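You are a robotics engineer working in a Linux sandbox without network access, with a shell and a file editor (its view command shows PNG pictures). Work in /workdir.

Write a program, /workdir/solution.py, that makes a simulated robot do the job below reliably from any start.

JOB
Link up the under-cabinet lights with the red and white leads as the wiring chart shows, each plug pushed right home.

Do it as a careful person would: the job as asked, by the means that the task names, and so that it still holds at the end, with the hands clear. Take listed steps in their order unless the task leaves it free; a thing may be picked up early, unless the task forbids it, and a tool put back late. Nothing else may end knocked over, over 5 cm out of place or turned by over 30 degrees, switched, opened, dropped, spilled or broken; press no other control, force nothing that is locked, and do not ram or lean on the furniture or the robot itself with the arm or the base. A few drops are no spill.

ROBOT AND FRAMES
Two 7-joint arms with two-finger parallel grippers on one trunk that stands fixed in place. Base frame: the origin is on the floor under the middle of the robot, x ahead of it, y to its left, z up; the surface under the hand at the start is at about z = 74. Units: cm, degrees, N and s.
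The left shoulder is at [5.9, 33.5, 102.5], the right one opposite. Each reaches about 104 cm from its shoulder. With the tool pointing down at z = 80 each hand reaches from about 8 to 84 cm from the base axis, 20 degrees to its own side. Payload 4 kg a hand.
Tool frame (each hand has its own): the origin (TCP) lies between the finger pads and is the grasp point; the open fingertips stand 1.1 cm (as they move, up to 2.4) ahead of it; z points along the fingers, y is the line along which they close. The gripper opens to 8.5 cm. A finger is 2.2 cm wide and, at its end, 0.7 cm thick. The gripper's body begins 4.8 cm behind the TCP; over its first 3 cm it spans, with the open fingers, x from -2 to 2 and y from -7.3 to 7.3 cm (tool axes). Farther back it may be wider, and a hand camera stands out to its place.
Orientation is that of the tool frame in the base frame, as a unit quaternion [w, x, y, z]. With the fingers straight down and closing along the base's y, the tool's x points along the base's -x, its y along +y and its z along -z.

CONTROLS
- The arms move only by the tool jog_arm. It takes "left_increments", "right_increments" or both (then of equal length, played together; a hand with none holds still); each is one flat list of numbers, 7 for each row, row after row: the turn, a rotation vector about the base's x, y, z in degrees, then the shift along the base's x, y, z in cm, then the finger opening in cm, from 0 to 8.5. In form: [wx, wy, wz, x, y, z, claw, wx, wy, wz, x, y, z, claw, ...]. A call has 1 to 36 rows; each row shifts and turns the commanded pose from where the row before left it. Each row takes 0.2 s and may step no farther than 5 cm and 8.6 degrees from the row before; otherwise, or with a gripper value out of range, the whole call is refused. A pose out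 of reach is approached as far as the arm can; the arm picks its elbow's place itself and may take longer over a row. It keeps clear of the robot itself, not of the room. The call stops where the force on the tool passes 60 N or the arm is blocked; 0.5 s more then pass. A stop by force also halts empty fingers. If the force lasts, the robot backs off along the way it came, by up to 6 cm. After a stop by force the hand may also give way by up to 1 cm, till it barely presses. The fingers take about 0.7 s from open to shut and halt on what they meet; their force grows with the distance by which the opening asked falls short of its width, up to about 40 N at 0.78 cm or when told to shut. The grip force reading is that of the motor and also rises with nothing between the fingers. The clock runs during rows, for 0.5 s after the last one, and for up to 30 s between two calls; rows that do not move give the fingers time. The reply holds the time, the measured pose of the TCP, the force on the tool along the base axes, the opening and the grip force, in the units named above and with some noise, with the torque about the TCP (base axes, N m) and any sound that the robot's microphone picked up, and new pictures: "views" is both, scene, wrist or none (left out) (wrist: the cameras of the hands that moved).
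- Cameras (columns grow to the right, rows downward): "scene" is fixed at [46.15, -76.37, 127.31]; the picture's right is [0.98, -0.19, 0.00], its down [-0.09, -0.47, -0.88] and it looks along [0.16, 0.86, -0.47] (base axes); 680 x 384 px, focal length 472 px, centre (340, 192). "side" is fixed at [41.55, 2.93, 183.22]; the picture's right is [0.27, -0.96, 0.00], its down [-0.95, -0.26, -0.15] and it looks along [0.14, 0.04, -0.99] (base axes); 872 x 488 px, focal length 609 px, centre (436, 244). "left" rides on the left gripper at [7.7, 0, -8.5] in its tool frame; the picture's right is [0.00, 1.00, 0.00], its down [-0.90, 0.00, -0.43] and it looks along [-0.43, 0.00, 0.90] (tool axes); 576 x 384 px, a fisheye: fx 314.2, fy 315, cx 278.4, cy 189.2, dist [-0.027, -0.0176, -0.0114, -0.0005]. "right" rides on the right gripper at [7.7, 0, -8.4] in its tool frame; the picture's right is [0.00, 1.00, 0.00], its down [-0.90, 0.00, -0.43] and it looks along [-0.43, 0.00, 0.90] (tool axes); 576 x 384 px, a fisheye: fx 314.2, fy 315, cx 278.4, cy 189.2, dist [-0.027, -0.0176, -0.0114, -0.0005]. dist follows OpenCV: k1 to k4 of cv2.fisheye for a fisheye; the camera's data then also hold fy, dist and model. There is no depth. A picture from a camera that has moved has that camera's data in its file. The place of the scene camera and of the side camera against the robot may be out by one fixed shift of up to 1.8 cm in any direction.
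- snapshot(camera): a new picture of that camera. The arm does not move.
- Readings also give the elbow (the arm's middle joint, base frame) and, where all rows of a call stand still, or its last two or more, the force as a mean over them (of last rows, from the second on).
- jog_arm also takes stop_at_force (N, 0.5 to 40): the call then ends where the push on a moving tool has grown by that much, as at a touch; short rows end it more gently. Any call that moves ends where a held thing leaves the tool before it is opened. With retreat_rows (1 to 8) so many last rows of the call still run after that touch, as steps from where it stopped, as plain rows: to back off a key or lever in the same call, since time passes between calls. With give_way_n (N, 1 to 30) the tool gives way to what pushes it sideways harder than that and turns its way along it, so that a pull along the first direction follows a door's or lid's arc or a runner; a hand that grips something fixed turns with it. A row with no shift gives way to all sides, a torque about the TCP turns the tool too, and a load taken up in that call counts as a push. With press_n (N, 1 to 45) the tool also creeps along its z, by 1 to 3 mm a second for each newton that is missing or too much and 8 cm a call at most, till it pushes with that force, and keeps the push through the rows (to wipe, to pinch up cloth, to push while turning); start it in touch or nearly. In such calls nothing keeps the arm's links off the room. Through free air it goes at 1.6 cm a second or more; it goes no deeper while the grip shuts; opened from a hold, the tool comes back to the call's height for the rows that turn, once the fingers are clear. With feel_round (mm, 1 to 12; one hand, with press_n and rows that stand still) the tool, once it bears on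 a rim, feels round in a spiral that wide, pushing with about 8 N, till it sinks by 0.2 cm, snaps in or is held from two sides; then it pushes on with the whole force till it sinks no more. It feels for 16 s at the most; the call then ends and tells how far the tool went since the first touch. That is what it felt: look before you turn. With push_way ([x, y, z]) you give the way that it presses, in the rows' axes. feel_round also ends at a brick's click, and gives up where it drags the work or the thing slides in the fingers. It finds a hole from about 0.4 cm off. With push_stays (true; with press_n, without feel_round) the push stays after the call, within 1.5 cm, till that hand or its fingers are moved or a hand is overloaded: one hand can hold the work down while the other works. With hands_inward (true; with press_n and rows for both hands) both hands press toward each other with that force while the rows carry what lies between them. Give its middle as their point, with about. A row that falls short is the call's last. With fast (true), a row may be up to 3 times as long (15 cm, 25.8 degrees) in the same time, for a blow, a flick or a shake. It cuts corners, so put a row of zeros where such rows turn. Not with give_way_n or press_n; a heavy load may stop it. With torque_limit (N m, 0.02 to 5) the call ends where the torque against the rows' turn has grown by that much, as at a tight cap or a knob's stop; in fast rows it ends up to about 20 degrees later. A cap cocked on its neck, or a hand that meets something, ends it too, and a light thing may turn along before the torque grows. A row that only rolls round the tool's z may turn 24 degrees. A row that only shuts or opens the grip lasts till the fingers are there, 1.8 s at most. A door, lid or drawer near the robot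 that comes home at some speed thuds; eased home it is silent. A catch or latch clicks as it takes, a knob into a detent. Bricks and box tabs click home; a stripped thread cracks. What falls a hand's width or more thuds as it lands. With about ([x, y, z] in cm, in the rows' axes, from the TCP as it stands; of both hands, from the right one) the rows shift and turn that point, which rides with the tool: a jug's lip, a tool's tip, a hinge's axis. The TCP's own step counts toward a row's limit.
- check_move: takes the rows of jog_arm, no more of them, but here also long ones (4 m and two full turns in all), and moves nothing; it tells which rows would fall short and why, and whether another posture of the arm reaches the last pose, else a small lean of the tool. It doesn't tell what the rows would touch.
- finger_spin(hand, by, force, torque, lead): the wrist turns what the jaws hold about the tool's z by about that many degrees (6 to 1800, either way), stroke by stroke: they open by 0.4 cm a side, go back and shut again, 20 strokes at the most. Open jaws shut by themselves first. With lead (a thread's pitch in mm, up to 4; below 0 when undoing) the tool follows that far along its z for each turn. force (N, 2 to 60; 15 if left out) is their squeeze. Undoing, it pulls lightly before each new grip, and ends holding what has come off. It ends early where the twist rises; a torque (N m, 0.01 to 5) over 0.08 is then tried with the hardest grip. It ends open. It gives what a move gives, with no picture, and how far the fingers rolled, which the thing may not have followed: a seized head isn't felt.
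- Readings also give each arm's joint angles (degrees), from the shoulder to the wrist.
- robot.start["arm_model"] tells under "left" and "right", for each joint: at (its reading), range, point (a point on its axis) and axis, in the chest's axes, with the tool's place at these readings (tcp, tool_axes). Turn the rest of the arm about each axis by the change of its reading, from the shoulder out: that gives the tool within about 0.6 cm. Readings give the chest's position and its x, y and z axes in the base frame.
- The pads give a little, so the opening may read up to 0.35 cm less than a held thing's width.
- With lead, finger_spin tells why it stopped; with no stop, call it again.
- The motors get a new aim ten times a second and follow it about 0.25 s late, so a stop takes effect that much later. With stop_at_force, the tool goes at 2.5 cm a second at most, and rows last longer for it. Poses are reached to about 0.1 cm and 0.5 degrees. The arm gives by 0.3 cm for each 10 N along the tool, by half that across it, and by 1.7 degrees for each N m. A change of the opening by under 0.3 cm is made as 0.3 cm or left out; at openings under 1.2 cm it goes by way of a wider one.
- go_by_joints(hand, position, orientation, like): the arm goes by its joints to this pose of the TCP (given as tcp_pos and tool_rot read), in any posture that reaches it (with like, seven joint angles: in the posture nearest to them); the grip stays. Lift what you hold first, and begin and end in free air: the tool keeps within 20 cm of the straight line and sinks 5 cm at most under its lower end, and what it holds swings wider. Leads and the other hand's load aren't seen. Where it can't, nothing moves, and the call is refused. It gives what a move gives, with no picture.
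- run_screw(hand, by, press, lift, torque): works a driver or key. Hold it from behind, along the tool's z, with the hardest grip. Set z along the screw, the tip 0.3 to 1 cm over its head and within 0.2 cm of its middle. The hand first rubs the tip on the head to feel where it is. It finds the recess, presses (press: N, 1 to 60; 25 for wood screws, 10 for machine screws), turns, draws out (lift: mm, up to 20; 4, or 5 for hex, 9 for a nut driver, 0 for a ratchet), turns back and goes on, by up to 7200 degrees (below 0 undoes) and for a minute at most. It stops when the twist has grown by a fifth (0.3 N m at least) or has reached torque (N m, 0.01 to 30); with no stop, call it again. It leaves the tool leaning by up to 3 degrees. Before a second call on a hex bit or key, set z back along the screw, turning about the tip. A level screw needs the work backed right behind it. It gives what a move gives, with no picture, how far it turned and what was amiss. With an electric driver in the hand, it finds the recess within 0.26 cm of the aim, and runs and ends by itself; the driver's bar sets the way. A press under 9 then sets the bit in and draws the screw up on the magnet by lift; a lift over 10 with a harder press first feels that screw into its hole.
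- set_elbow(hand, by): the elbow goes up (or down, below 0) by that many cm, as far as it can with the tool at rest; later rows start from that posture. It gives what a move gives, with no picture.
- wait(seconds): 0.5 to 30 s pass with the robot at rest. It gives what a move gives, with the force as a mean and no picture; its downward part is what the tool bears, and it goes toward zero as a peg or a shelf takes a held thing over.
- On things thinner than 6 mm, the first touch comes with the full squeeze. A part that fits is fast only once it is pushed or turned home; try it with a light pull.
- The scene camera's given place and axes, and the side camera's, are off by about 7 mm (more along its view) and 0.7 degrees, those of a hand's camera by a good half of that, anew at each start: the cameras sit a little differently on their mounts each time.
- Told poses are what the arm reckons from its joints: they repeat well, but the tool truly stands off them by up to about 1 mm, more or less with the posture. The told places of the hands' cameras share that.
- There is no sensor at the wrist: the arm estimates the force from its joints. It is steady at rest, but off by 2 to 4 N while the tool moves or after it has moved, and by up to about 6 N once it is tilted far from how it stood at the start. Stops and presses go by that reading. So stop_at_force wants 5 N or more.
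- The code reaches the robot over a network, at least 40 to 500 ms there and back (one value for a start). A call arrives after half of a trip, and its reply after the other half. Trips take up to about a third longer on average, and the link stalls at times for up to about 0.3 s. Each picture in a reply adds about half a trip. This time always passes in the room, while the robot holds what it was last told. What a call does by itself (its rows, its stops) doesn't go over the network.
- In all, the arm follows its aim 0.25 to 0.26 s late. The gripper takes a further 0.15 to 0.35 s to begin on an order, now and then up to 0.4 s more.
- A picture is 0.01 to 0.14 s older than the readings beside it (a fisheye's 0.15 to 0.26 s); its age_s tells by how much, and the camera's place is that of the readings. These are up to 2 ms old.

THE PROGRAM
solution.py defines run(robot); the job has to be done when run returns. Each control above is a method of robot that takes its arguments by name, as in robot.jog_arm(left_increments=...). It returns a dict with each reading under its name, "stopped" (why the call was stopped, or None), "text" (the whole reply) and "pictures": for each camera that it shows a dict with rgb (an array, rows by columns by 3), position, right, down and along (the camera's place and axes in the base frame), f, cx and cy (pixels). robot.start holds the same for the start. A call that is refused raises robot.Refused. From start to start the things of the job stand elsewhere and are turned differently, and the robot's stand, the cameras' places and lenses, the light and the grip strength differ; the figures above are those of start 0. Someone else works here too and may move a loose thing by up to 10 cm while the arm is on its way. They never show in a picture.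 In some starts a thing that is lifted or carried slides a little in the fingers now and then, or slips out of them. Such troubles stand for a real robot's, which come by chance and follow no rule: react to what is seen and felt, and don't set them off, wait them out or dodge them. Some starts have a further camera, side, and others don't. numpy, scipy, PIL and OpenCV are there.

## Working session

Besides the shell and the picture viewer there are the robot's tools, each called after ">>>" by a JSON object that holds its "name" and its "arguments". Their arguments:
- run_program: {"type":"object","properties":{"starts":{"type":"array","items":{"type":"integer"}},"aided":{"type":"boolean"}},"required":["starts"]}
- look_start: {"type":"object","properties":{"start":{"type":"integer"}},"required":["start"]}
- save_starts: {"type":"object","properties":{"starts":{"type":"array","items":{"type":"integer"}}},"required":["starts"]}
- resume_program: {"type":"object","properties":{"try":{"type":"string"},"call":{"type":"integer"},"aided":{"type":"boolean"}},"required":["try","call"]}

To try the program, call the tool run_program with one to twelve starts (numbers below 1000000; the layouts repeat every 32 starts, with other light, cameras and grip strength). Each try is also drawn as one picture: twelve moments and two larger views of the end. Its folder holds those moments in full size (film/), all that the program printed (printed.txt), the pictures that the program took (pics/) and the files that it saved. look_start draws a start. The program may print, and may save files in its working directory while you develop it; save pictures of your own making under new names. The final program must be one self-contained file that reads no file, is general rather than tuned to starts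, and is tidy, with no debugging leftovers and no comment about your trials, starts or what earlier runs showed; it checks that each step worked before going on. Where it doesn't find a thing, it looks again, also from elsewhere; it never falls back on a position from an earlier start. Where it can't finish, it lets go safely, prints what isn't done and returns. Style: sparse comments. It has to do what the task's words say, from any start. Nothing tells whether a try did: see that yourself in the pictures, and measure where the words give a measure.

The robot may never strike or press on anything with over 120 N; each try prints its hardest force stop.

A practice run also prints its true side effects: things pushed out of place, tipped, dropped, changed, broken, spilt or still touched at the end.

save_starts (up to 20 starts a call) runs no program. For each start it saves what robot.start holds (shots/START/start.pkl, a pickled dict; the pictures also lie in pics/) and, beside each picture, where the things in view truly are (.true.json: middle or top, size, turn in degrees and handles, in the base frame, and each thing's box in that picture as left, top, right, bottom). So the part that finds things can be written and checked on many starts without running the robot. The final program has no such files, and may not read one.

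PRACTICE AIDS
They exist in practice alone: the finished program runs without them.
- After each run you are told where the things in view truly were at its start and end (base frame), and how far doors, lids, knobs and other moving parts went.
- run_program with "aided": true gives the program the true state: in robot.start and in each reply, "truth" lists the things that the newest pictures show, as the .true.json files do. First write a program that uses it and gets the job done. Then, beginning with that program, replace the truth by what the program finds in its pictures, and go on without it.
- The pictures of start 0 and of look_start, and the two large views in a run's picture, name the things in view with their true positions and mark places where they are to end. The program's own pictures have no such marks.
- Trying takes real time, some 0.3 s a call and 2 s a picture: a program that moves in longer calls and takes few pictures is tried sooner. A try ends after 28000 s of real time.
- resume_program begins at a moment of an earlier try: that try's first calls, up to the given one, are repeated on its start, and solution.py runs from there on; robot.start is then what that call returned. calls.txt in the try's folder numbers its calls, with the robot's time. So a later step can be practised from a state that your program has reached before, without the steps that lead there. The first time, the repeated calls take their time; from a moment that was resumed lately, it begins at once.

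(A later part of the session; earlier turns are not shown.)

```bash
cd /workdir && cat src/d_leads.py
```

```text
PLUG_LENGTH, PLUG_WIDTH, BARREL, RELIEF = 2.6, 1.3, 1.0, 1.0
CORD_LENGTH, CORD_RADIUS, CORD_STEP = 35.7, 0.19, 0.5
# Balls that fill a plug and the start of its cord: x towards the barrel, y, z, radius.
PLUG_BALLS = np.array([(x, 0, 0, 0.65) for x in (-0.65, 0, 0.65)]
                      + [(x, y, z, 0.15) for x in (-1.15, 0, 1.15) for y in (-0.5, 0.5) for z in (-0.5, 0.5)]
                      + [(-1.5, 0, 0, 0.38), (-1.85, 0, 0, 0.34), (-2.2, 0, 0, 0.28), (-2.6, 0, 0, 0.14), (-3.1, 0, 0, 0.03)])
PLUG_EXTREMES = np.array([(-0.65, 0, 0, 0.65), (0.65, 0, 0, 0.65), (2.1, 0, 0, 0.25), (-2.3, 0, 0, 0.25)])
PLUG_AIR = np.array([(x, side * y, 0) for x, y in ((-1.9, 0.7), (-0.8, 1.0), (0.8, 1.0), (1.8, 0.55), (2.8, 0.1)) for side in (1, -1)])


class Plug:
    """centre and axes of the body (x points to the barrel); socket is named once it is in, home once it is fast."""

    def __init__(self, colour, centre, axes, socket=None):
        self.colour, self.centre, self.axes, self.socket = colour, centre, axes, socket
        self.mate, self.cord, self.trust, self.fresh = None, None, 0.0, True
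        self.home, self.misses, self.drags, self.presses = False, 0, 0, 0

    def put(self, centre, axes, sure=False):
        """A new place; unless the robot took it there, a long move casts doubt on which plug this is."""
        moved = length(centre - self.centre)
        self.centre, self.axes = centre, axes
        if moved > 1.5:
            self.cord, self.misses = None, 0
            self.trust = self.trust if sure else min(self.trust, 6.0)

    @property
    def way(self):
        return self.axes[:, 0]

    @property
    def yaw(self):
        return np.degrees(np.arctan2(self.way[1], self.way[0]))

    @property
    def tail(self):
        return self.centre - (PLUG_LENGTH / 2 + RELIEF) * self.way

    @property
    def spine(self):
        return self.centre + np.linspace(-0.9, 0.9, 5)[:, None] * self.way

    def apart(self, other):
        return (length(self.centre - other.centre) + length(self.tail - other.tail)) / 2

    def distance(self, points):
        """From the body's surface, below 0 inside."""
        q = np.abs((points - self.centre) @ self.axes) - np.array([PLUG_LENGTH, PLUG_WIDTH, PLUG_WIDTH]) / 2
        return length(np.maximum(q, 0)) + np.minimum(q.max(-1), 0)


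def plug_axes(poses):
    angles = poses[..., 3:].reshape(-1, 3)
    return Rotation.from_euler('ZYX', angles).as_matrix().reshape(poses.shape[:-1] + (3, 3))


def on_plug(poses, points):
    return poses[..., None, :3] + np.einsum('...ij,kj->...ki', plug_axes(poses), points[:, :3])


class Sight:
    """What several outlines of the same moment agree on."""

    def __init__(self, outlines, batten):
        self.outlines, self.batten = outlines, batten

    def read(self, points):
        return [np.stack(part, -1) for part in zip(*(outline.read(points) for outline in self.outlines))]

    def solid(self, points, depth=0.0, views=2):
        """Those of the points that lie so deep within a lead in every picture that shows them."""
        if len(points) > 100000:
            return np.concatenate([self.solid(half, depth, views) for half in np.array_split(points, 2)])
        seen = np.zeros(len(points), int)
        for outline in self.outlines:
            if len(points):
                deep, known, _, _ = outline.read(points)
                keep = ~known | (deep > depth)
                points, seen = points[keep], (seen + known)[keep]
        return points[seen >= views]

    def shortfall(self, poses, slack):
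        """By how much each ball of a plug at these poses (x, y, z, yaw, pitch, roll) sticks out in each picture."""
        deep, known, _, _ = self.read(on_plug(poses, PLUG_BALLS))
        short = np.clip(PLUG_BALLS[:, 3:] + slack - deep, 0, 0.8) * known
        return (short / np.sqrt(np.maximum(known.sum(-1, keepdims=True), 1))).reshape(poses.shape[:-1] + (-1,))

    def misfit(self, poses, slack=0.0):
        """The same for a loose plug, which also can't reach into the table or the batten."""
        balls = on_plug(poses, PLUG_EXTREMES)
        sunk = np.maximum(self.batten.table - balls[..., 2], -self.batten.gap(balls)) + PLUG_EXTREMES[:, 3]
        return np.concatenate([self.shortfall(poses, slack), 1.5 * np.maximum(sunk, 0)], -1)

    def fit(self, poses):
        def residuals(p):
            lifted = p[..., 2:3] - self.batten.table - PLUG_WIDTH / 2
            return np.concatenate([self.misfit(p, 0.12), 0.1 * np.tanh(lifted), 0.2 * np.sin(p[..., 4:])], -1)

        for damping in np.geomspace(0.3, 0.03, 12):
            r = residuals(poses)
            slope = np.stack([residuals(poses + step) - residuals(poses - step) for step in 0.04 * np.eye(6)], 1) / 0.08
            normal = slope @ slope.transpose(0, 2, 1) + damping * np.eye(6)
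            poses = poses - np.clip(np.linalg.solve(normal, slope @ r[..., None])[..., 0], -0.25, 0.25)
        return poses, length(self.misfit(poses)) ** 2

    def seeds(self, cores):
        """Rough poses of plugs about these points."""
        turns = [(yaw, pitch, 0) for yaw in np.radians(np.arange(0, 360, 15)) for pitch in (0, -0.5, 0.5)]
        poses = np.concatenate(np.broadcast_arrays(cores[:, None], np.array(turns)[None]), -1).reshape(-1, 6)
        costs = np.concatenate([length(self.misfit(part)) ** 2 for part in np.array_split(poses, len(poses) // 1000 + 1)])
        costs += 0.1 * np.abs(poses[:, 4]) + 0.05 * np.minimum(poses[:, 2] - self.batten.table - PLUG_WIDTH / 2, 2)
        seeds = []
        while len(seeds) < 140 and costs.min() < 1.0:
            seeds.append(poses[costs.argmin()])
            costs[(length(poses[:, :3] - seeds[-1][:3]) < 0.8) & (np.cos(poses[:, 3] - seeds[-1][3]) > 0.5)] = np.inf
        return np.array(seeds)

    def colour(self, plug):
        _, known, red, white = self.read(plug.spine)
        return 'red' if (red * known).sum() > (white * known).sum() else 'white'

    def doubt(self, plug):
        """What speaks against a fitted plug: an odd attitude, few pictures, no air round it, no cord behind it."""
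        attitude = 0.15 * abs(plug.way[2]) + 0.03 * min(plug.centre[2] - self.batten.table - PLUG_WIDTH / 2, 2)
        unseen = (self.read(plug.centre + PLUG_BALLS[:, :3] @ plug.axes.T)[1].sum(-1) < 2).mean()
        filled = len(self.solid(plug.centre + PLUG_AIR @ plug.axes.T, 0.0, 0)) / len(PLUG_AIR)
        relief = self.cord_cost(plug.tail + np.array([[0.6], [0.3], [0.0]]) * plug.way, plug.colour).mean()
        cord = next(itertools.islice(self.beam(plug, (), 30), 7, None))[3][0] / 8
        return attitude + 0.5 * unseen + 0.15 * filled + 0.1 * relief + 0.1 * cord

    def plugs(self, low, high, seated=()):
        """The loose plugs between two corners, the likeliest first."""
        grid = np.stack(np.meshgrid(*(np.arange(a, b, 0.3) for a, b in zip(low, high)), indexing='ij'), -1)
        cores = self.solid(grid.reshape(-1, 3), 0.42, 3)
        for plug in seated:
            cores = cores[plug.distance(cores) > 0.4]
        seeds = self.seeds(cores) if len(cores) else []
        fitted = {}
        for place, cost in sorted(zip(*self.fit(seeds)), key=lambda pair: pair[1]) if len(seeds) else ():
            if place[2] < self.batten.table + 0.88 and abs(place[4]) < 0.12:
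                place[2], place[4:] = self.batten.table + PLUG_WIDTH / 2, 0
            plug = Plug(None, place[:3], plug_axes(place))
            if cost < 0.25 and all(plug.apart(other) > 0.25 for other in fitted):
                plug.colour = self.colour(plug)
                fitted[plug] = cost + self.doubt(plug)
                plug.cost = cost + self.doubt(plug)
        found = []
        for plug in sorted(fitted, key=fitted.get):
            clear = all(other.distance(plug.spine).min() > -0.1 and other.distance(plug.centre) > 0.3 for other in (*found, *seated))
            if clear and fitted[plug] < 0.36:
                found.append(plug)
        return found

    def shows(self, plug):
        deep, known, _, _ = self.read(plug.centre + PLUG_BALLS[:3, :3] @ plug.axes.T)
        return not (known & (deep < 0.33)).any()

    def lacks(self, plug):
        """Whether several pictures show bare table where a plug was."""
        deep, known, _, _ = self.read(plug.centre + np.array([[0.65], [0.0], [-0.65], [-1.5]]) * plug.way)
        bare = known & (deep < 0.08)
        return bool((bare.sum(-1) >= np.maximum(0.4 * known.sum(-1), 2)).any())

    def stands_out(self, plug):
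        """How far a plug stands out of its socket, from where its body begins to narrow."""
        backs = np.arange(-0.2, 2.6, 0.025)
        points = box_points((0, -0.2, -0.15), (0, 0.2, 0.15), (1, 9, 3)) - backs[:, None, None] * [1, 0, 0]
        deep, known, _, _ = self.read(plug.centre + points @ plug.axes.T)
        widths = (np.where(known, deep, 9).min(-1) * known.any(-1)).max(-1)
        wide = np.flatnonzero(widths > min(widths.max(), 0.78) - 0.12)
        return backs[wide[-1]] - 1.0

    def cord_cost(self, points, colour):
        deep, known, red, white = self.read(points)
        miss = np.minimum((np.maximum(CORD_RADIUS - deep, 0) / 0.15) ** 2, 4) + 1.5 * (white if colour == 'red' else red)
        sunk = np.clip(self.batten.table + 0.1 - points[..., 2], 0, 0.5)
        return ((miss * known).sum(-1) + 0.8) / (known.sum(-1) + 0.4) + sunk

    def beam(self, start, others, width):
        """Step by step along the cord of a plug: the likeliest points, their ways, their forerunners and costs."""
        ring = lambda n, r: [(r * np.cos(a), r * np.sin(a)) for a in np.arange(n) * 2 * np.pi / n]
        bends = np.array([(0, 0)] + ring(6, 0.11) + ring(8, 0.25) + [(0.42, 0), (-0.42, 0)])
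        points, ways, costs = start.tail[None], -start.way[None], np.zeros(1)
        while True:
            side = np.cross(UP, ways) + [1e-6, 0, 0]
            side /= length(side)[:, None]
            ways = ways[:, None] + bends[:, :1] * side[:, None] + bends[:, 1:] * np.cross(ways, side)[:, None]
            ways = (ways / length(ways)[..., None]).reshape(-1, 3)
            parents = np.repeat(np.arange(len(points)), len(bends))
            points = points[parents] + CORD_STEP * ways
            costs = (costs[:, None] + 8 * (bends ** 2).sum(1)).ravel() + self.cord_cost(points, start.colour)
            for plug in others:
                near = length(points - plug.centre) < 1.6
                costs[near] += 3 * (plug.distance(points[near]) < 0)
            keep = np.argsort(costs)
            keep = keep[costs[keep] < costs[keep[0]] + 25]
            keep = keep[few_per_cell(np.c_[points[keep] / 0.1, ways[keep] / 0.15], 1)]
            keep = keep[few_per_cell(np.c_[points[keep] / 0.5, ways[keep] / 0.8], 4)][:width]
            points, ways, costs = points[keep], ways[keep], costs[keep]
            yield points, ways, parents[keep], costs

    def trace(self, start, ends, others):
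        """Follow the cord from a plug. For each end that it may lead to, the cost and the path; for None, its beginning."""
        history, best = [], {}

        def path(index):
            points = []
            for earlier, parent in history[::-1]:
                points.append(earlier[index])
                index = parent[index]
            return np.array([start.tail] + points[::-1])

        for step, (points, ways, parents, costs) in zip(range(1, int((CORD_LENGTH + 3) / CORD_STEP)), self.beam(start, others, 250)):
            history.append((points, parents))
            if step <= 40 and costs[0] < 3 + 0.6 * step:
                best[None] = costs[0], path(0)
            for end in ends:
                ahead = (end.tail - points) @ end.way
                off = length(end.tail - points - ahead[:, None] * end.way)
                slip = step * CORD_STEP + ahead - CORD_LENGTH
                total = costs + (off / 0.15) ** 2 + 8 * length(ways - end.way) ** 2 + np.minimum((slip / 0.7) ** 2, 20)
                total[(np.abs(ahead) > CORD_STEP) | (off > 0.6)] = np.inf
                if total.min() < best.get(end, (np.inf,))[0]:
                    best[end] = total.min(), path(total.argmin())
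        return best


def few_per_cell(coordinates, count):
    """Indices, in order, of the first count rows in each cell of the unit grid."""
    keys = np.floor(coordinates).astype(np.int64) @ (1021 ** np.arange(coordinates.shape[1], dtype=np.int64))
    order = np.argsort(keys, kind='stable')
    rank = np.arange(len(keys)) - np.searchsorted(keys[order], keys[order])
    return np.sort(order[rank < count])
```

```bash
cd /workdir && cat src/b_batten.py src/c_sight.py dev.py pm.py ev.sh; ls; ls runs 2>/dev/null | tail -30
```

```text
class Batten:
    """x, y, z are the middle of the row of sockets; plugs go in along `into`."""

    def __init__(self, x, y, z, yaw):
        self.middle, self.yaw = np.array([x, y, z]), yaw
        self.into, self.along = heading(yaw), heading(yaw + 90)
        self.table = z - SOCKET_HEIGHT

    def at(self, back, along, up=0.0):
        return self.middle - back * self.into + along * self.along + up * UP

    def socket(self, name):
        return self.at(0, SOCKETS[name])

    def gap(self, points):
        return (self.middle - points) @ self.into

    def offset(self, points):
        return (points - self.middle) @ self.along


def guess_batten(views):
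    """Rough poses, likeliest first, from the row of white labels on the wooden front."""
    step = 0.4
    xs, ys = np.arange(52, 92, step), np.arange(-70, 70, step)
    s = np.arange(-42, 42, step)
    labels = np.abs(s[:, None] - np.array(list(SOCKETS.values()))).min(1) < LABEL_WIDTH / 2
    pattern = np.where(labels, -1.0 / labels.sum(), 1.0 / (~labels).sum()).astype(np.float32)[None]
    even = np.full_like(pattern, 1.0 / len(s))
    looks = []
    for view in views:
        r, g, b = np.moveaxis(cv2.GaussianBlur(view.rgb.astype(np.float32), (0, 0), 0.8), -1, 0)
        warm = (np.minimum(r, 1.3 * g) + g - 2 * b) / (r + g + b + 30)
        looks.append(np.dstack([np.clip(warm, -0.1, 0.25), np.log(r + g + b + 30)]))
    found = []
    for yaw in np.arange(-20, 20.1, 0.8):
        grid = xs[:, None, None] * heading(yaw) + ys[None, :, None] * heading(yaw + 90)
        total = 0
        for view, look in zip(views, looks):
            front = view.project(grid + (TABLE_GUESS + LABEL_HEIGHT) * UP)
            floor = view.project(grid + TABLE_GUESS * UP - 1.5 * heading(yaw))
            seen = view.inside(front) & view.inside(floor)
            on, before = sample(look, front), sample(look, floor)
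            rise = np.clip(on - before, 0, [0.25, 0.6]).astype(np.float32) * seen[..., None]
            warm = np.ascontiguousarray(rise[..., 0] - 0.12 * seen)
            score = cv2.matchTemplate(warm.astype(np.float32), pattern, cv2.TM_CCORR)
            score += 0.2 * cv2.matchTemplate(np.ascontiguousarray(rise[..., 1]), even, cv2.TM_CCORR)
            total = total + cv2.blur(score, (3, 3))
        for i, j in np.argwhere((total == ndimage.maximum_filter(total, 9)) & (total > 0.4 * total.max())):
            x, y, _ = (xs[i] + LABEL_PROUD) * heading(yaw) + (ys[j] - s[0]) * heading(yaw + 90)
            found.append((total[i, j], Batten(x, y, TABLE_GUESS + SOCKET_HEIGHT, yaw)))
    guesses = []
    for _, guess in sorted(found, key=lambda f: -f[0]):
        if all(length(guess.middle - other.middle) > 2 for other in guesses):
            guesses.append(guess)
    return guesses[:6]


SOCKET_PIXEL, SOCKET_PATCH = 0.04, 16


def socket_template(pale):
    g = np.arange(-SOCKET_PATCH, SOCKET_PATCH + 1) * SOCKET_PIXEL
    r = np.hypot(*np.meshgrid(g, g))
    edge = lambda d: np.clip(d / SOCKET_PIXEL + 0.5, 0, 1)
    image = edge(r - 0.31) if pale else 0.35 * edge(r - 0.29) + 0.65 * edge(np.minimum(r - 0.29, 0.39 - r))
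    return cv2.GaussianBlur(image.astype(np.float32), (0, 0), 1.3)


def spot_socket(view, batten, name, window):
    """Pixel of the middle of an empty socket within window cm of where it is expected, or None."""
    point, right = batten.socket(name), -batten.along
    pixel = view.project(point)
    scale = np.linalg.svd((view.project([point + 0.1 * right, point - 0.1 * UP]) - pixel) * 10)[1][1]
    if not view.inside(pixel, 15) or scale < 8:
        return None
    n = int(window / SOCKET_PIXEL) + SOCKET_PATCH
    g = np.arange(-n, n + 1) * SOCKET_PIXEL
    patch = sample(view.rgb, view.project(point + g[None, :, None] * right - g[:, None, None] * UP))
    pale = name.startswith(('sensor', 'dimmer'))
    score = cv2.matchTemplate(patch.astype(np.float32).mean(2), socket_template(pale), cv2.TM_CCOEFF_NORMED)
    i, j = np.unravel_index(score.argmax(), score.shape)
    if not (0 < i < len(score) - 1 and 0 < j < len(score) - 1) or score[i, j] < (0.9 if pale else 0.7):
        return None
    across = g[j + SOCKET_PATCH] + SOCKET_PIXEL * peak(*score[i, j - 1:j + 2])
    down = g[i + SOCKET_PATCH] + SOCKET_PIXEL * peak(*score[i - 1:i + 2, j])
    return view.project(point + across * right - down * UP)


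def calibrate(views, batten):
    """Fit the batten's pose and both camera mounts to the sockets seen. Returns them with the sightings per hand."""
    x = np.r_[batten.middle, batten.yaw, np.zeros(12)]
    prior = np.r_[[0.01] * 3, [0.6] * 3]

    def unpack(x):
        mounts = {'left': x[4:10], 'right': x[10:16]}
        for view in views:
            view.remount(mounts[view.hand])
        return Batten(*x[:4]), mounts

    def misses(x):
        guess = unpack(x)[0]
        return np.array([view.project(guess.socket(name)) - pixel for view, name, pixel in seen]).reshape(-1, 2)

    def residuals(x):
        return np.r_[misses(x).ravel(), 0.5 * x[4:10] / prior, 0.5 * x[10:16] / prior, (x[2] - batten.middle[2]) * 0.5]

    for window, loose in ((1.7, 8.0), (1.0, 2.0), (0.4, 0.7)):
        guess = unpack(x)[0]
        seen = [(view, name, spot_socket(view, guess, name, window)) for view in views for name in SOCKETS]
        seen = [s for s in seen if s[2] is not None]
        x = least_squares(residuals, x, loss='soft_l1', f_scale=loose, x_scale='jac').x
    good = length(misses(x)) < 2.0
    counts = {hand: sum(ok and s[0].hand == hand for ok, s in zip(good, seen)) for hand in SIDE}
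    return *unpack(x), counts




def fingertip(opening):
    """How far the fingertips stand ahead of the TCP."""
    return float(np.interp(opening, [1.3, 2.8, 4.5, 6.5, 8.5], [2.42, 2.35, 2.18, 1.78, 1.07]))


def box_points(low, high, counts):
    return np.array(list(itertools.product(*(np.linspace(a, b, n) for a, b, n in zip(low, high, counts)))))


class Outline:
    """The leads in one picture: how deep each pixel lies within one, which are red, and which tell anything."""

    def __init__(self, view, batten, tcp, axes, opening):
        self.view = view
        fine = cv2.resize(view.rgb, None, fx=2, fy=2, interpolation=cv2.INTER_CUBIC).astype(np.float32)
        r, g, _ = np.moveaxis(cv2.GaussianBlur(fine, (0, 0), 0.8), -1, 0)
        ground = cv2.medianBlur(np.ascontiguousarray(view.rgb[::2, ::2, 0]), 31)
        ground = cv2.resize(ground, r.shape[::-1]).astype(np.float32)
        brightest = max(np.percentile(g, 99.8), 170.0)
        red = r - 1.45 * g > 8
        shade = np.minimum(ground, cv2.erode(r, np.ones((15, 15))))
        lead = red | (r > np.maximum(shade + 0.24 * (brightest - shade), 1.08 * ground + 5))
        known = self.open_to_table(batten, tcp, axes, opening)
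        inside = cv2.distanceTransform((lead | ~known).astype(np.uint8), cv2.DIST_L2, 5)
        outside = cv2.distanceTransform((~lead & known).astype(np.uint8), cv2.DIST_L2, 5)
        depth = np.clip(128.5 + 4 * np.where(inside > 0, inside - 0.5, 0.5 - outside), 0, 255)
        self.maps = np.dstack([depth.astype(np.uint8)] + [np.uint8(255) * flag for flag in (known, red, lead & ~red)])

    def open_to_table(self, batten, tcp, axes, opening):
        view = self.view
        pixels = np.dstack(np.meshgrid(*(np.arange(n) for n in view.size))).astype(float)
        rays = view.ray(pixels)
        fall = np.maximum(-rays[..., 2:], 1e-3)
        hit = view.place + rays * (view.place[2] - batten.table) / fall
        known = (view.inside(pixels) & (batten.gap(hit) > LABEL_PROUD + 0.3) & (fall[..., 0] > 0.45)).astype(np.uint8)
        half, tip = opening / 2, fingertip(opening)
        parts = (((-1.25, half - 0.15, tip - 4.2), (1.25, half + 1.1, tip + 0.15)),
                 ((-1.25, half - 0.15, tip - 5.0), (1.25, half + 1.7, tip - 2.2)),
                 ((-1.7, half - 1.0, -8.0), (1.7, half + 3.3, tip - 4.3)),
                 ((-3.9, 0.0, -9.0), (3.9, 4.0, -6.3)))
        for side in (1, -1):
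            for low, high in parts:
                corners = view.project(tcp + (box_points(low, high, (3, 3, 3)) * [1, side, 1]) @ axes.T)
                corners = corners[length(corners - view.centre) < 450]
                if len(corners) > 2:
                    cv2.fillConvexPoly(known, cv2.convexHull(corners.astype(np.int32)), 0)
        return cv2.resize(known, None, fx=2, fy=2, interpolation=cv2.INTER_NEAREST) > 0

    def read(self, points):
        """At each point: its depth within a lead in cm (below 0 outside), whether that is known, red, white."""
        depth, known, red, white = np.moveaxis(sample(self.maps, self.view.project(points) * 2 + 0.5), -1, 0)
        scale = length(points - self.view.place) / (8 * self.view.focal[0])
        return (depth - 128.0) * scale, known == 255, red / np.float32(255), white / np.float32(255)
import rec,time,pickle,sys
from mont import mont
def src(*names):
    import glob
    return ''.join(open(glob.glob(f'src/{n}_*.py')[0]).read() for n in names)
import json,numpy as np,cv2
from scipy.spatial.transform import Rotation
def qmat(q): return Rotation.from_quat([q[1], q[2], q[3], q[0]]).as_matrix()
import itertools,glob
def draw(o,plugs=(),paths=(),mask=True,scale=2,pts=()):
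    "picture of an outline with plugs and paths"
    v=o.view;im=cv2.resize(v.rgb,None,fx=scale,fy=scale,interpolation=cv2.INTER_CUBIC)[...,::-1].copy()
    P=lambda x:np.round(((v.project(x)+0.5)*scale-0.5)*8).astype(np.int32)
    if mask:
        m=cv2.resize(o.maps[...,0],im.shape[1::-1])>128
        e=m&~(cv2.erode(m.astype(np.uint8),np.ones((3,3)))>0);im[e]=(255,200,0)
    for k,path in enumerate(paths):
        cv2.polylines(im,[P(path)],False,[(0,255,0),(255,0,255),(0,255,255),(255,255,0),(0,128,255),(255,100,100),(150,255,150)][k%7],1,cv2.LINE_AA,3)
    for i,p in enumerate(plugs):
        c=np.array(list(itertools.product((-1.3,1.3),(-.65,.65),(-.65,.65))));q=P(p.centre+c@p.axes.T)
        if np.abs(q).max()>2e4: continue
        for a in range(8):
            for bit in (1,2,4):
                if not a&bit: cv2.line(im,tuple(q[a].tolist()),tuple(q[a|bit].tolist()),(0,200,0),1,cv2.LINE_AA,3)
        t=P(p.centre+2.8*p.way)//8;cv2.putText(im,str(i),(int(t[0])-5,int(t[1])+8),0,0.5,(0,255,255),1)
    for q in (P(np.array(pts))//8 if len(pts) else ()): cv2.circle(im,(int(q[0]),int(q[1])),1,(255,0,255),-1)
    return im
def crop(im,o,pt,size,scale):
    c=((o.view.project(pt)+0.5)*scale).astype(int);im=cv2.copyMakeBorder(im,size,size,size,size,0)
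    c=np.clip(c,0,np.array(im.shape[1::-1])-2*size);return im[c[1]:c[1]+2*size,c[0]:c[0]+2*size]
def truth(st):
    T={}
    for f in glob.glob(f'shots/{st%32}/pics/*.true.json'):
        d=json.load(open(f));d=d if isinstance(d,list) else d.get('things',d)
        for t in d:
            if 'plug' in t['name']: T[tuple(t['centre'])]=t
    return T
def sight007(st,G):
    cal=pickle.load(open('v/cal007.pkl','rb'));R=rec.load(f'007_start{st}');b=G['Batten'](*cal[st][0]);O=[]
    for n in range(19,33):
        r=R[n][2]
        if r['pictures']:
            h,p=next(iter(r['pictures'].items()))
            O.append(G['Outline'](G['View'](p,h,cal[st][1][h]),b,np.array(r[h+'_tcp_pos']),qmat(r[h+'_tool_rot']),8.5))
    return G['Sight'](O,b),b
def log(*a): print(*[np.round(x, 2).tolist() if isinstance(x, (np.ndarray, float, np.floating)) else x for x in a])
def sights(run):
    f=open(rec.rundir(run)+'/sights.pkl','rb');out={}
    while 1:
        try:s=pickle.load(f)
        except EOFError:return out
        out[s[0]]=s
_cache={}
def replay(run,n,G):
    "Sight that ended at or before call n, with the plugs known before it"
    if run not in _cache:_cache.clear();_cache[run]=(rec.load(run,False),sights(run))
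    R,SS=_cache[run];k=max(c for c in SS if c<=n);_,vs,bb,mounts,plugs=SS[k];b=G['Batten'](*bb);O=[]
    for place,h in vs:
        for c in range(k,0,-1):
            r=R[c][2];p=r['pictures'].get(h) if isinstance(r,dict) else None
            if p and np.allclose(p['position'],place):break
        p=dict(p,rgb=cv2.imread(p['file'])[...,::-1].copy())
        O.append(G['Outline'](G['View'](p,h,mounts[h]),b,np.array(r[h+'_tcp_pos']),qmat(r[h+'_tool_rot']),r[h+'_gripper_width']));O[-1].call=c
    P=[G['Plug'](c,x,a,s) for c,x,a,s in plugs]
    return G['Sight'](O,b),b,[p for p in P if not p.socket],[p for p in P if p.socket]
"pm.py RUN COLS SCALE calls(n, a-b, n:cam)... [crop=x0,y0,x1,y1]"
import sys,rec,cv2
from mont import mont
R=rec.load(sys.argv[1],False);fs=[];ls=[];crop=None
for a in sys.argv[4:]:
    if a.startswith('crop='):crop=list(map(int,a[5:].split(',')));continue
    n,_,c=a.partition(':')
    lo,_,hi=n.partition('-')
    for k in range(int(lo),int(hi or lo)+1):
        if k in R and isinstance(R[k][2],dict):
          for cam,p in R[k][2]['pictures'].items():
            if (cam==c if c else cam in('left','right')) and 'file' in p: fs.append(cv2.imread(p['file']));ls.append(f'{k} {cam}')
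if crop:fs=[f[crop[1]:crop[3],crop[0]:crop[2]] for f in fs]
mont(fs,int(sys.argv[2]),'v/a.png',float(sys.argv[3]),ls)
#!/bin/bash
# ev.sh RUN [starts]: compact event summary
r=$1; shift
for d in $(if [ $# = 0 ]; then ls -d runs/${r}_start*; else for s in "$@"; do echo runs/${r}_start$s; done; fi); do
python - $d <<'P'
import sys,re
L=open(sys.argv[1]+'/log.txt').read().split('\n');out=[]
for l in L:
    m=re.match(r'\[(\d+) \d+\] (.*)',l)
    if not m:
        if 'Error' in l: out.append(l)
        continue
    n,t=m.groups()
    if t.startswith('SEATED'): out.append('.' if 'True' in t else f'{n}:nosnap')
    elif re.match('DRAG|PUT|PRESS|UNPLUG|UNSEATED|MISSED|NOT THERE|NO CORD|DROPPED|FELT',t): out.append(f' {n}:'+(t[:9] if t.startswith('FELT') else 'DRAG0' if t.startswith('DRAG') and t.endswith('None') else t.split(' [')[0].replace(' ','_'))+' ')
    elif 'TALLY' in t: out.append(f' {n}:T ')
    elif 'heard: pop' in t: out.append(f' {n}:pop ')
    elif 'thud' in t: out.append(f' {n}:thud ')
    elif 'left the tool' in t: out.append(f' {n}:slip ')
    elif 'blocked' in t: out.append(f' {n}:blocked ')
    elif t.startswith('OUT'): v=eval(t[4:]);out.append(f' OUT {min(v)}..{max(v)}')
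    elif t.startswith('WIRING'):
        v=eval(t[7:]);ok=[b for a,b,c in v]==['sensor IN','dimmer IN','splitter IN','light A','light B','light C','light D'];out.append(f' WIRING {"ok" if ok else v} {min(c for a,b,c in v)}')
print(sys.argv[1][5:],L[-2].split(']')[0]+']',re.sub(' +',' ',''.join(out)))
P
done
__pycache__
base0.py
build.sh
cal0.py
cal1.py
cam.py
dev.py
endview.py
ev.sh
ins.py
mont.py
old
pics
pm.py
rec.py
runs
shots
solution.py
src
start0
t.py
t2.py
t3.py
t4.py
t5.py
t6.py
t7.py
v
007_start0
007_start10
007_start12
007_start14
007_start20
007_start22
007_start26
007_start3
007_start31
007_start7
008_start0
008_start10
008_start3
008_start7
009_start0
010_start33
010_start34
010_start36
011_start37
011_start38
011_start40
011_start41
011_start43
011_start44
011_start45
011_start46
011_start47
011_start48
011_start49
011_start50
```

```bash
cd /workdir && ./ev.sh 011 38 40 41 44 47 48 49; ./ev.sh 010; for s in 49; do grep -n 'pushed\|FELT\|SEATED\|PRESS\|OUT ' runs/011_start$s/log.txt | cut -c1-150; done
```

```text
011_start38 [445 1380] ..... 184:FELT 0.54 188:blocked .... 278:DRAG ..... OUT -0.9..0.05 WIRING ok 26
011_start40 [422 1234] .............. OUT -0.08..0.05 WIRING ok 28
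011_start41 [507 1333] ...... 216:DRAG 242:DRAG 255:T ... 364:FELT 0.08 ..... OUT -0.13..0.07 WIRING ok 32
011_start44 [450 1272] .......... 301:FELT 0.79 305:blocked . 327:DRAG 359:FELT 0.07 ... OUT -0.13..0.12 WIRING ok 26
011_start47 [498 1433] .. 99:T ...... 235:T ... 321:DRAG .. 396:DRAG 413:T . OUT -0.1..0.02 WIRING ok 25
011_start48 [445 1308] ............. 371:PUT . OUT -0.1..0.07 WIRING ok 24
011_start49 [800 2173]  59:FELT 0.05 . 92:FELT 0.11 ...... 242:DRAG 262:T 287:T 312:T 330:DRAG 368:DRAG 406:DRAG 437:MISSED 457:NOT_THERE 487:DRAG 524:FELT 0.63 .. 558:T 599:FELT 0.38 604:nosnap 604:PRESS_splitter_IN 619:blocked . 661:DRAG .. 738:FELT 0.34 743:blocked 743:nosnap 743:PRESS_splitter_4 OUT -0.13..0.2 WIRING ok 36
010_start33 [443 1058] ....... 232:DRAG ....... OUT -0.08..0.05 WIRING ok 32
010_start34 [419 1020] ............. 372:FELT 0.15 . OUT -0.08..0.02 WIRING ok 35
010_start36 [421 1004] ..... 187:FELT 0.09 ......... OUT -0.05..0.07 WIRING ok 34
77:[58 181] pushed 9 0.91
79:[59 185] FELT 0.05
81:[60 188] pushed 30 0.06
85:[63 194] SEATED dimmer IN True
114:[82 246] CONNECT sensor OUT [67.71, 17.12, 74.68] 9.96 0.0 best 0.0
124:[91 265] pushed 9 0.88
126:[92 279] FELT 0.11
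128:[93 282] pushed 30 0.11
132:[96 288] SEATED sensor OUT True
141:[101 299] CONNECT driver OUT [67.25, 33.88, 74.68] -0.19 -0.0 best 0.0
151:[110 320] pushed 9 0.59
153:[111 324] pushed 30 -0.09
157:[114 329] SEATED driver OUT True
194:[141 398] pushed 9 0.81
196:[142 402] pushed 30 0.12
200:[145 407] SEATED sensor IN True
220:[160 446] pushed 9 0.48
222:[161 449] pushed 30 0.04
226:[164 454] SEATED splitter 1 True
267:[190 525] pushed 9 0.62
269:[191 528] pushed 30 0.13
273:[194 533] SEATED light A True
292:[208 568] pushed 9 0.37
294:[209 571] pushed 30 -0.06
298:[212 576] SEATED light B True
762:[523 1428] pushed 9 1.07
764:[524 1445] FELT 0.63
766:[525 1450] pushed 30 -0.13
768:[526 1454] pushed 40 -1.03
772:[529 1460] SEATED splitter 2 True
782:[535 1479] CONNECT dimmer OUT [65.23, 4.69, 74.68] 10.91 0.0 best 0.0
792:[544 1500] pushed 9 0.55
794:[545 1504] pushed 30 0.06
798:[548 1508] SEATED dimmer OUT True
862:[598 1649] pushed 9 0.93
864:[599 1658] FELT 0.38
866:[600 1663] pushed 30 0.34
868:[601 1667] pushed 40 0.34
872:[604 1672] SEATED splitter IN False
874:[604 1672] PRESS splitter IN
888:[615 1697] pushed 30 -0.28
890:[616 1702] pushed 40 -0.31
912:[633 1741] pushed 9 0.35
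914:[634 1744] pushed 30 0.01
918:[637 1750] SEATED light C True
999:[693 1892] pushed 9 0.75
1001:[694 1896] pushed 30 0.08
1005:[697 1901] SEATED splitter 3 True
1024:[711 1937] pushed 9 0.58
1026:[712 1940] pushed 30 0.13
1030:[715 1945] SEATED light D True
1061:[737 1999] pushed 9 0.89
1063:[738 2006] FELT 0.34
1065:[739 2009] pushed 30 0.34
1067:[740 2015] pushed 40 0.28
1071:[743 2020] SEATED splitter 4 False
1073:[743 2020] PRESS splitter 4
1087:[754 2045] pushed 30 -0.07
1110:[774 2091] OUT [-0.03, -0.03, -0.0, -0.0, 0.02, 0.02, 0.05, -0.1, -0.08, 0.2, -0.08, -0.08, -0.08, -0.13]
```

```bash
cd /workdir && for d in runs/011_start{38,40,41,44,47,48} runs/010*; do grep 'pushed\|FELT\|SEATED' $d/log.txt | awk '{ if ($3=="pushed") printf "%s:%s ", $4, $5; else if ($3=="FELT") printf "F:%s ", $4; else printf "| " }'; echo; done; free -m; nproc
```

```text
9:0.72 30:0.05 | 9:0.66 30:0.04 | 9:0.57 30:-0.01 | 9:0.52 30:-0.07 | 9:0.5 30:0.02 | 9:0.86 F:0.54 30:0.3 | 9:0.76 30:0.13 | 9:0.71 30:0.04 | 9:0.65 30:-0.04 | 9:0.64 30:0.1 | 9:-0.0 30:-0.12 | 9:0.66 30:0.13 | 9:0.52 30:-0.02 | 9:0.47 30:0.01 | 
9:0.37 30:-0.04 | 9:0.49 30:-0.0 | 9:0.56 30:0.09 | 9:0.85 30:0.2 | 9:0.57 30:-0.02 | 9:0.63 30:0.08 | 9:0.58 30:0.07 | 9:0.69 30:0.2 | 9:0.61 30:0.11 | 9:0.78 30:0.11 | 9:0.79 30:0.1 | 9:0.47 30:-0.01 | 9:0.62 30:0.08 | 9:0.58 30:-0.01 | 
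9:0.11 30:-0.1 | 9:0.28 30:-0.13 | 9:0.26 30:0.01 | 9:0.66 30:0.09 | 9:0.08 30:0.08 | 9:0.58 30:0.04 | 9:0.45 30:-0.07 | 9:0.44 30:0.01 | 9:0.53 30:-0.02 | 9:0.92 F:0.08 30:0.09 | 9:0.5 30:-0.0 | 9:0.66 30:-0.07 | 9:0.45 30:-0.09 | 9:0.28 30:-0.07 | 
9:0.65 30:-0.01 | 9:0.5 30:-0.06 | 9:0.43 30:0.01 | 9:0.74 30:0.15 | 9:0.55 30:-0.07 | 9:0.52 30:0.01 | 9:0.36 30:-0.17 | 9:0.47 30:-0.07 | 9:0.67 30:0.1 | 9:0.67 30:0.04 | 9:0.95 F:0.79 30:0.24 | 9:0.96 F:0.07 30:0.05 | 9:0.59 30:-0.02 | 9:0.42 30:-0.02 | 
9:0.82 30:-0.06 | 9:0.54 30:0.07 | 9:0.42 30:-0.07 | 9:0.65 30:0.11 | 9:0.55 30:0.05 | 9:0.35 30:0.02 | 9:0.49 30:-0.02 | 9:0.54 30:-0.07 | 9:0.69 30:0.07 | 9:0.66 30:0.13 | 9:0.4 30:-0.05 | 9:0.73 30:0.19 | 9:0.54 30:-0.0 | 9:0.61 30:-0.06 | 
9:0.65 30:0.07 | 9:0.63 30:0.04 | 9:0.48 30:0.0 | 9:0.55 30:-0.02 | 9:0.62 30:-0.02 | 9:0.53 30:-0.09 | 9:0.58 30:-0.01 | 9:0.48 30:0.01 | 9:0.75 30:0.08 | 9:0.7 30:-0.36 | 9:0.52 30:-0.08 | 9:0.51 30:0.03 | 9:0.51 30:-0.08 | 9:0.48 30:0.14 40:-0.22 | 
9:0.6 30:0.04 | 9:0.82 30:-0.13 | 9:0.59 30:-0.04 | 9:0.69 30:0.02 | 9:0.45 30:-0.04 | 9:0.46 30:-0.11 | 9:0.34 30:-0.06 | 9:0.4 30:-0.11 | 9:0.46 30:-0.02 | 9:0.45 30:-0.08 | 9:0.58 30:0.03 | 9:0.67 30:-0.0 | 9:0.59 30:0.07 | 9:0.38 30:-0.03 | 
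9:0.5 30:0.09 | 9:0.53 30:0.1 | 9:0.42 30:-0.06 | 9:0.64 30:0.09 | 9:0.53 30:0.06 | 9:0.84 30:0.16 | 9:-0.05 30:-0.05 | 9:0.28 30:-0.09 | 9:0.46 30:-0.02 | 9:0.38 30:-0.09 | 9:0.51 30:0.0 | 9:0.78 30:0.1 | 9:-0.09 30:-0.1 | 9:0.99 F:0.15 30:0.13 | 
9:0.7 30:0.15 | 9:0.45 30:0.15 | 9:0.57 30:0.15 | 9:0.74 30:0.18 | 9:0.58 30:-0.05 | 9:0.89 F:0.09 30:0.07 | 9:0.65 30:-0.04 | 9:0.34 30:-0.15 | 9:0.58 30:0.06 | 9:0.67 30:0.1 | 9:0.56 30:-0.07 | 9:0.7 30:0.0 | 9:0.47 30:-0.06 | 9:0.36 30:-0.09 | 
               total        used        free      shared  buff/cache   available
Mem:            3984         338        3470          13         405        3645
Swap:              0           0           0
2
```

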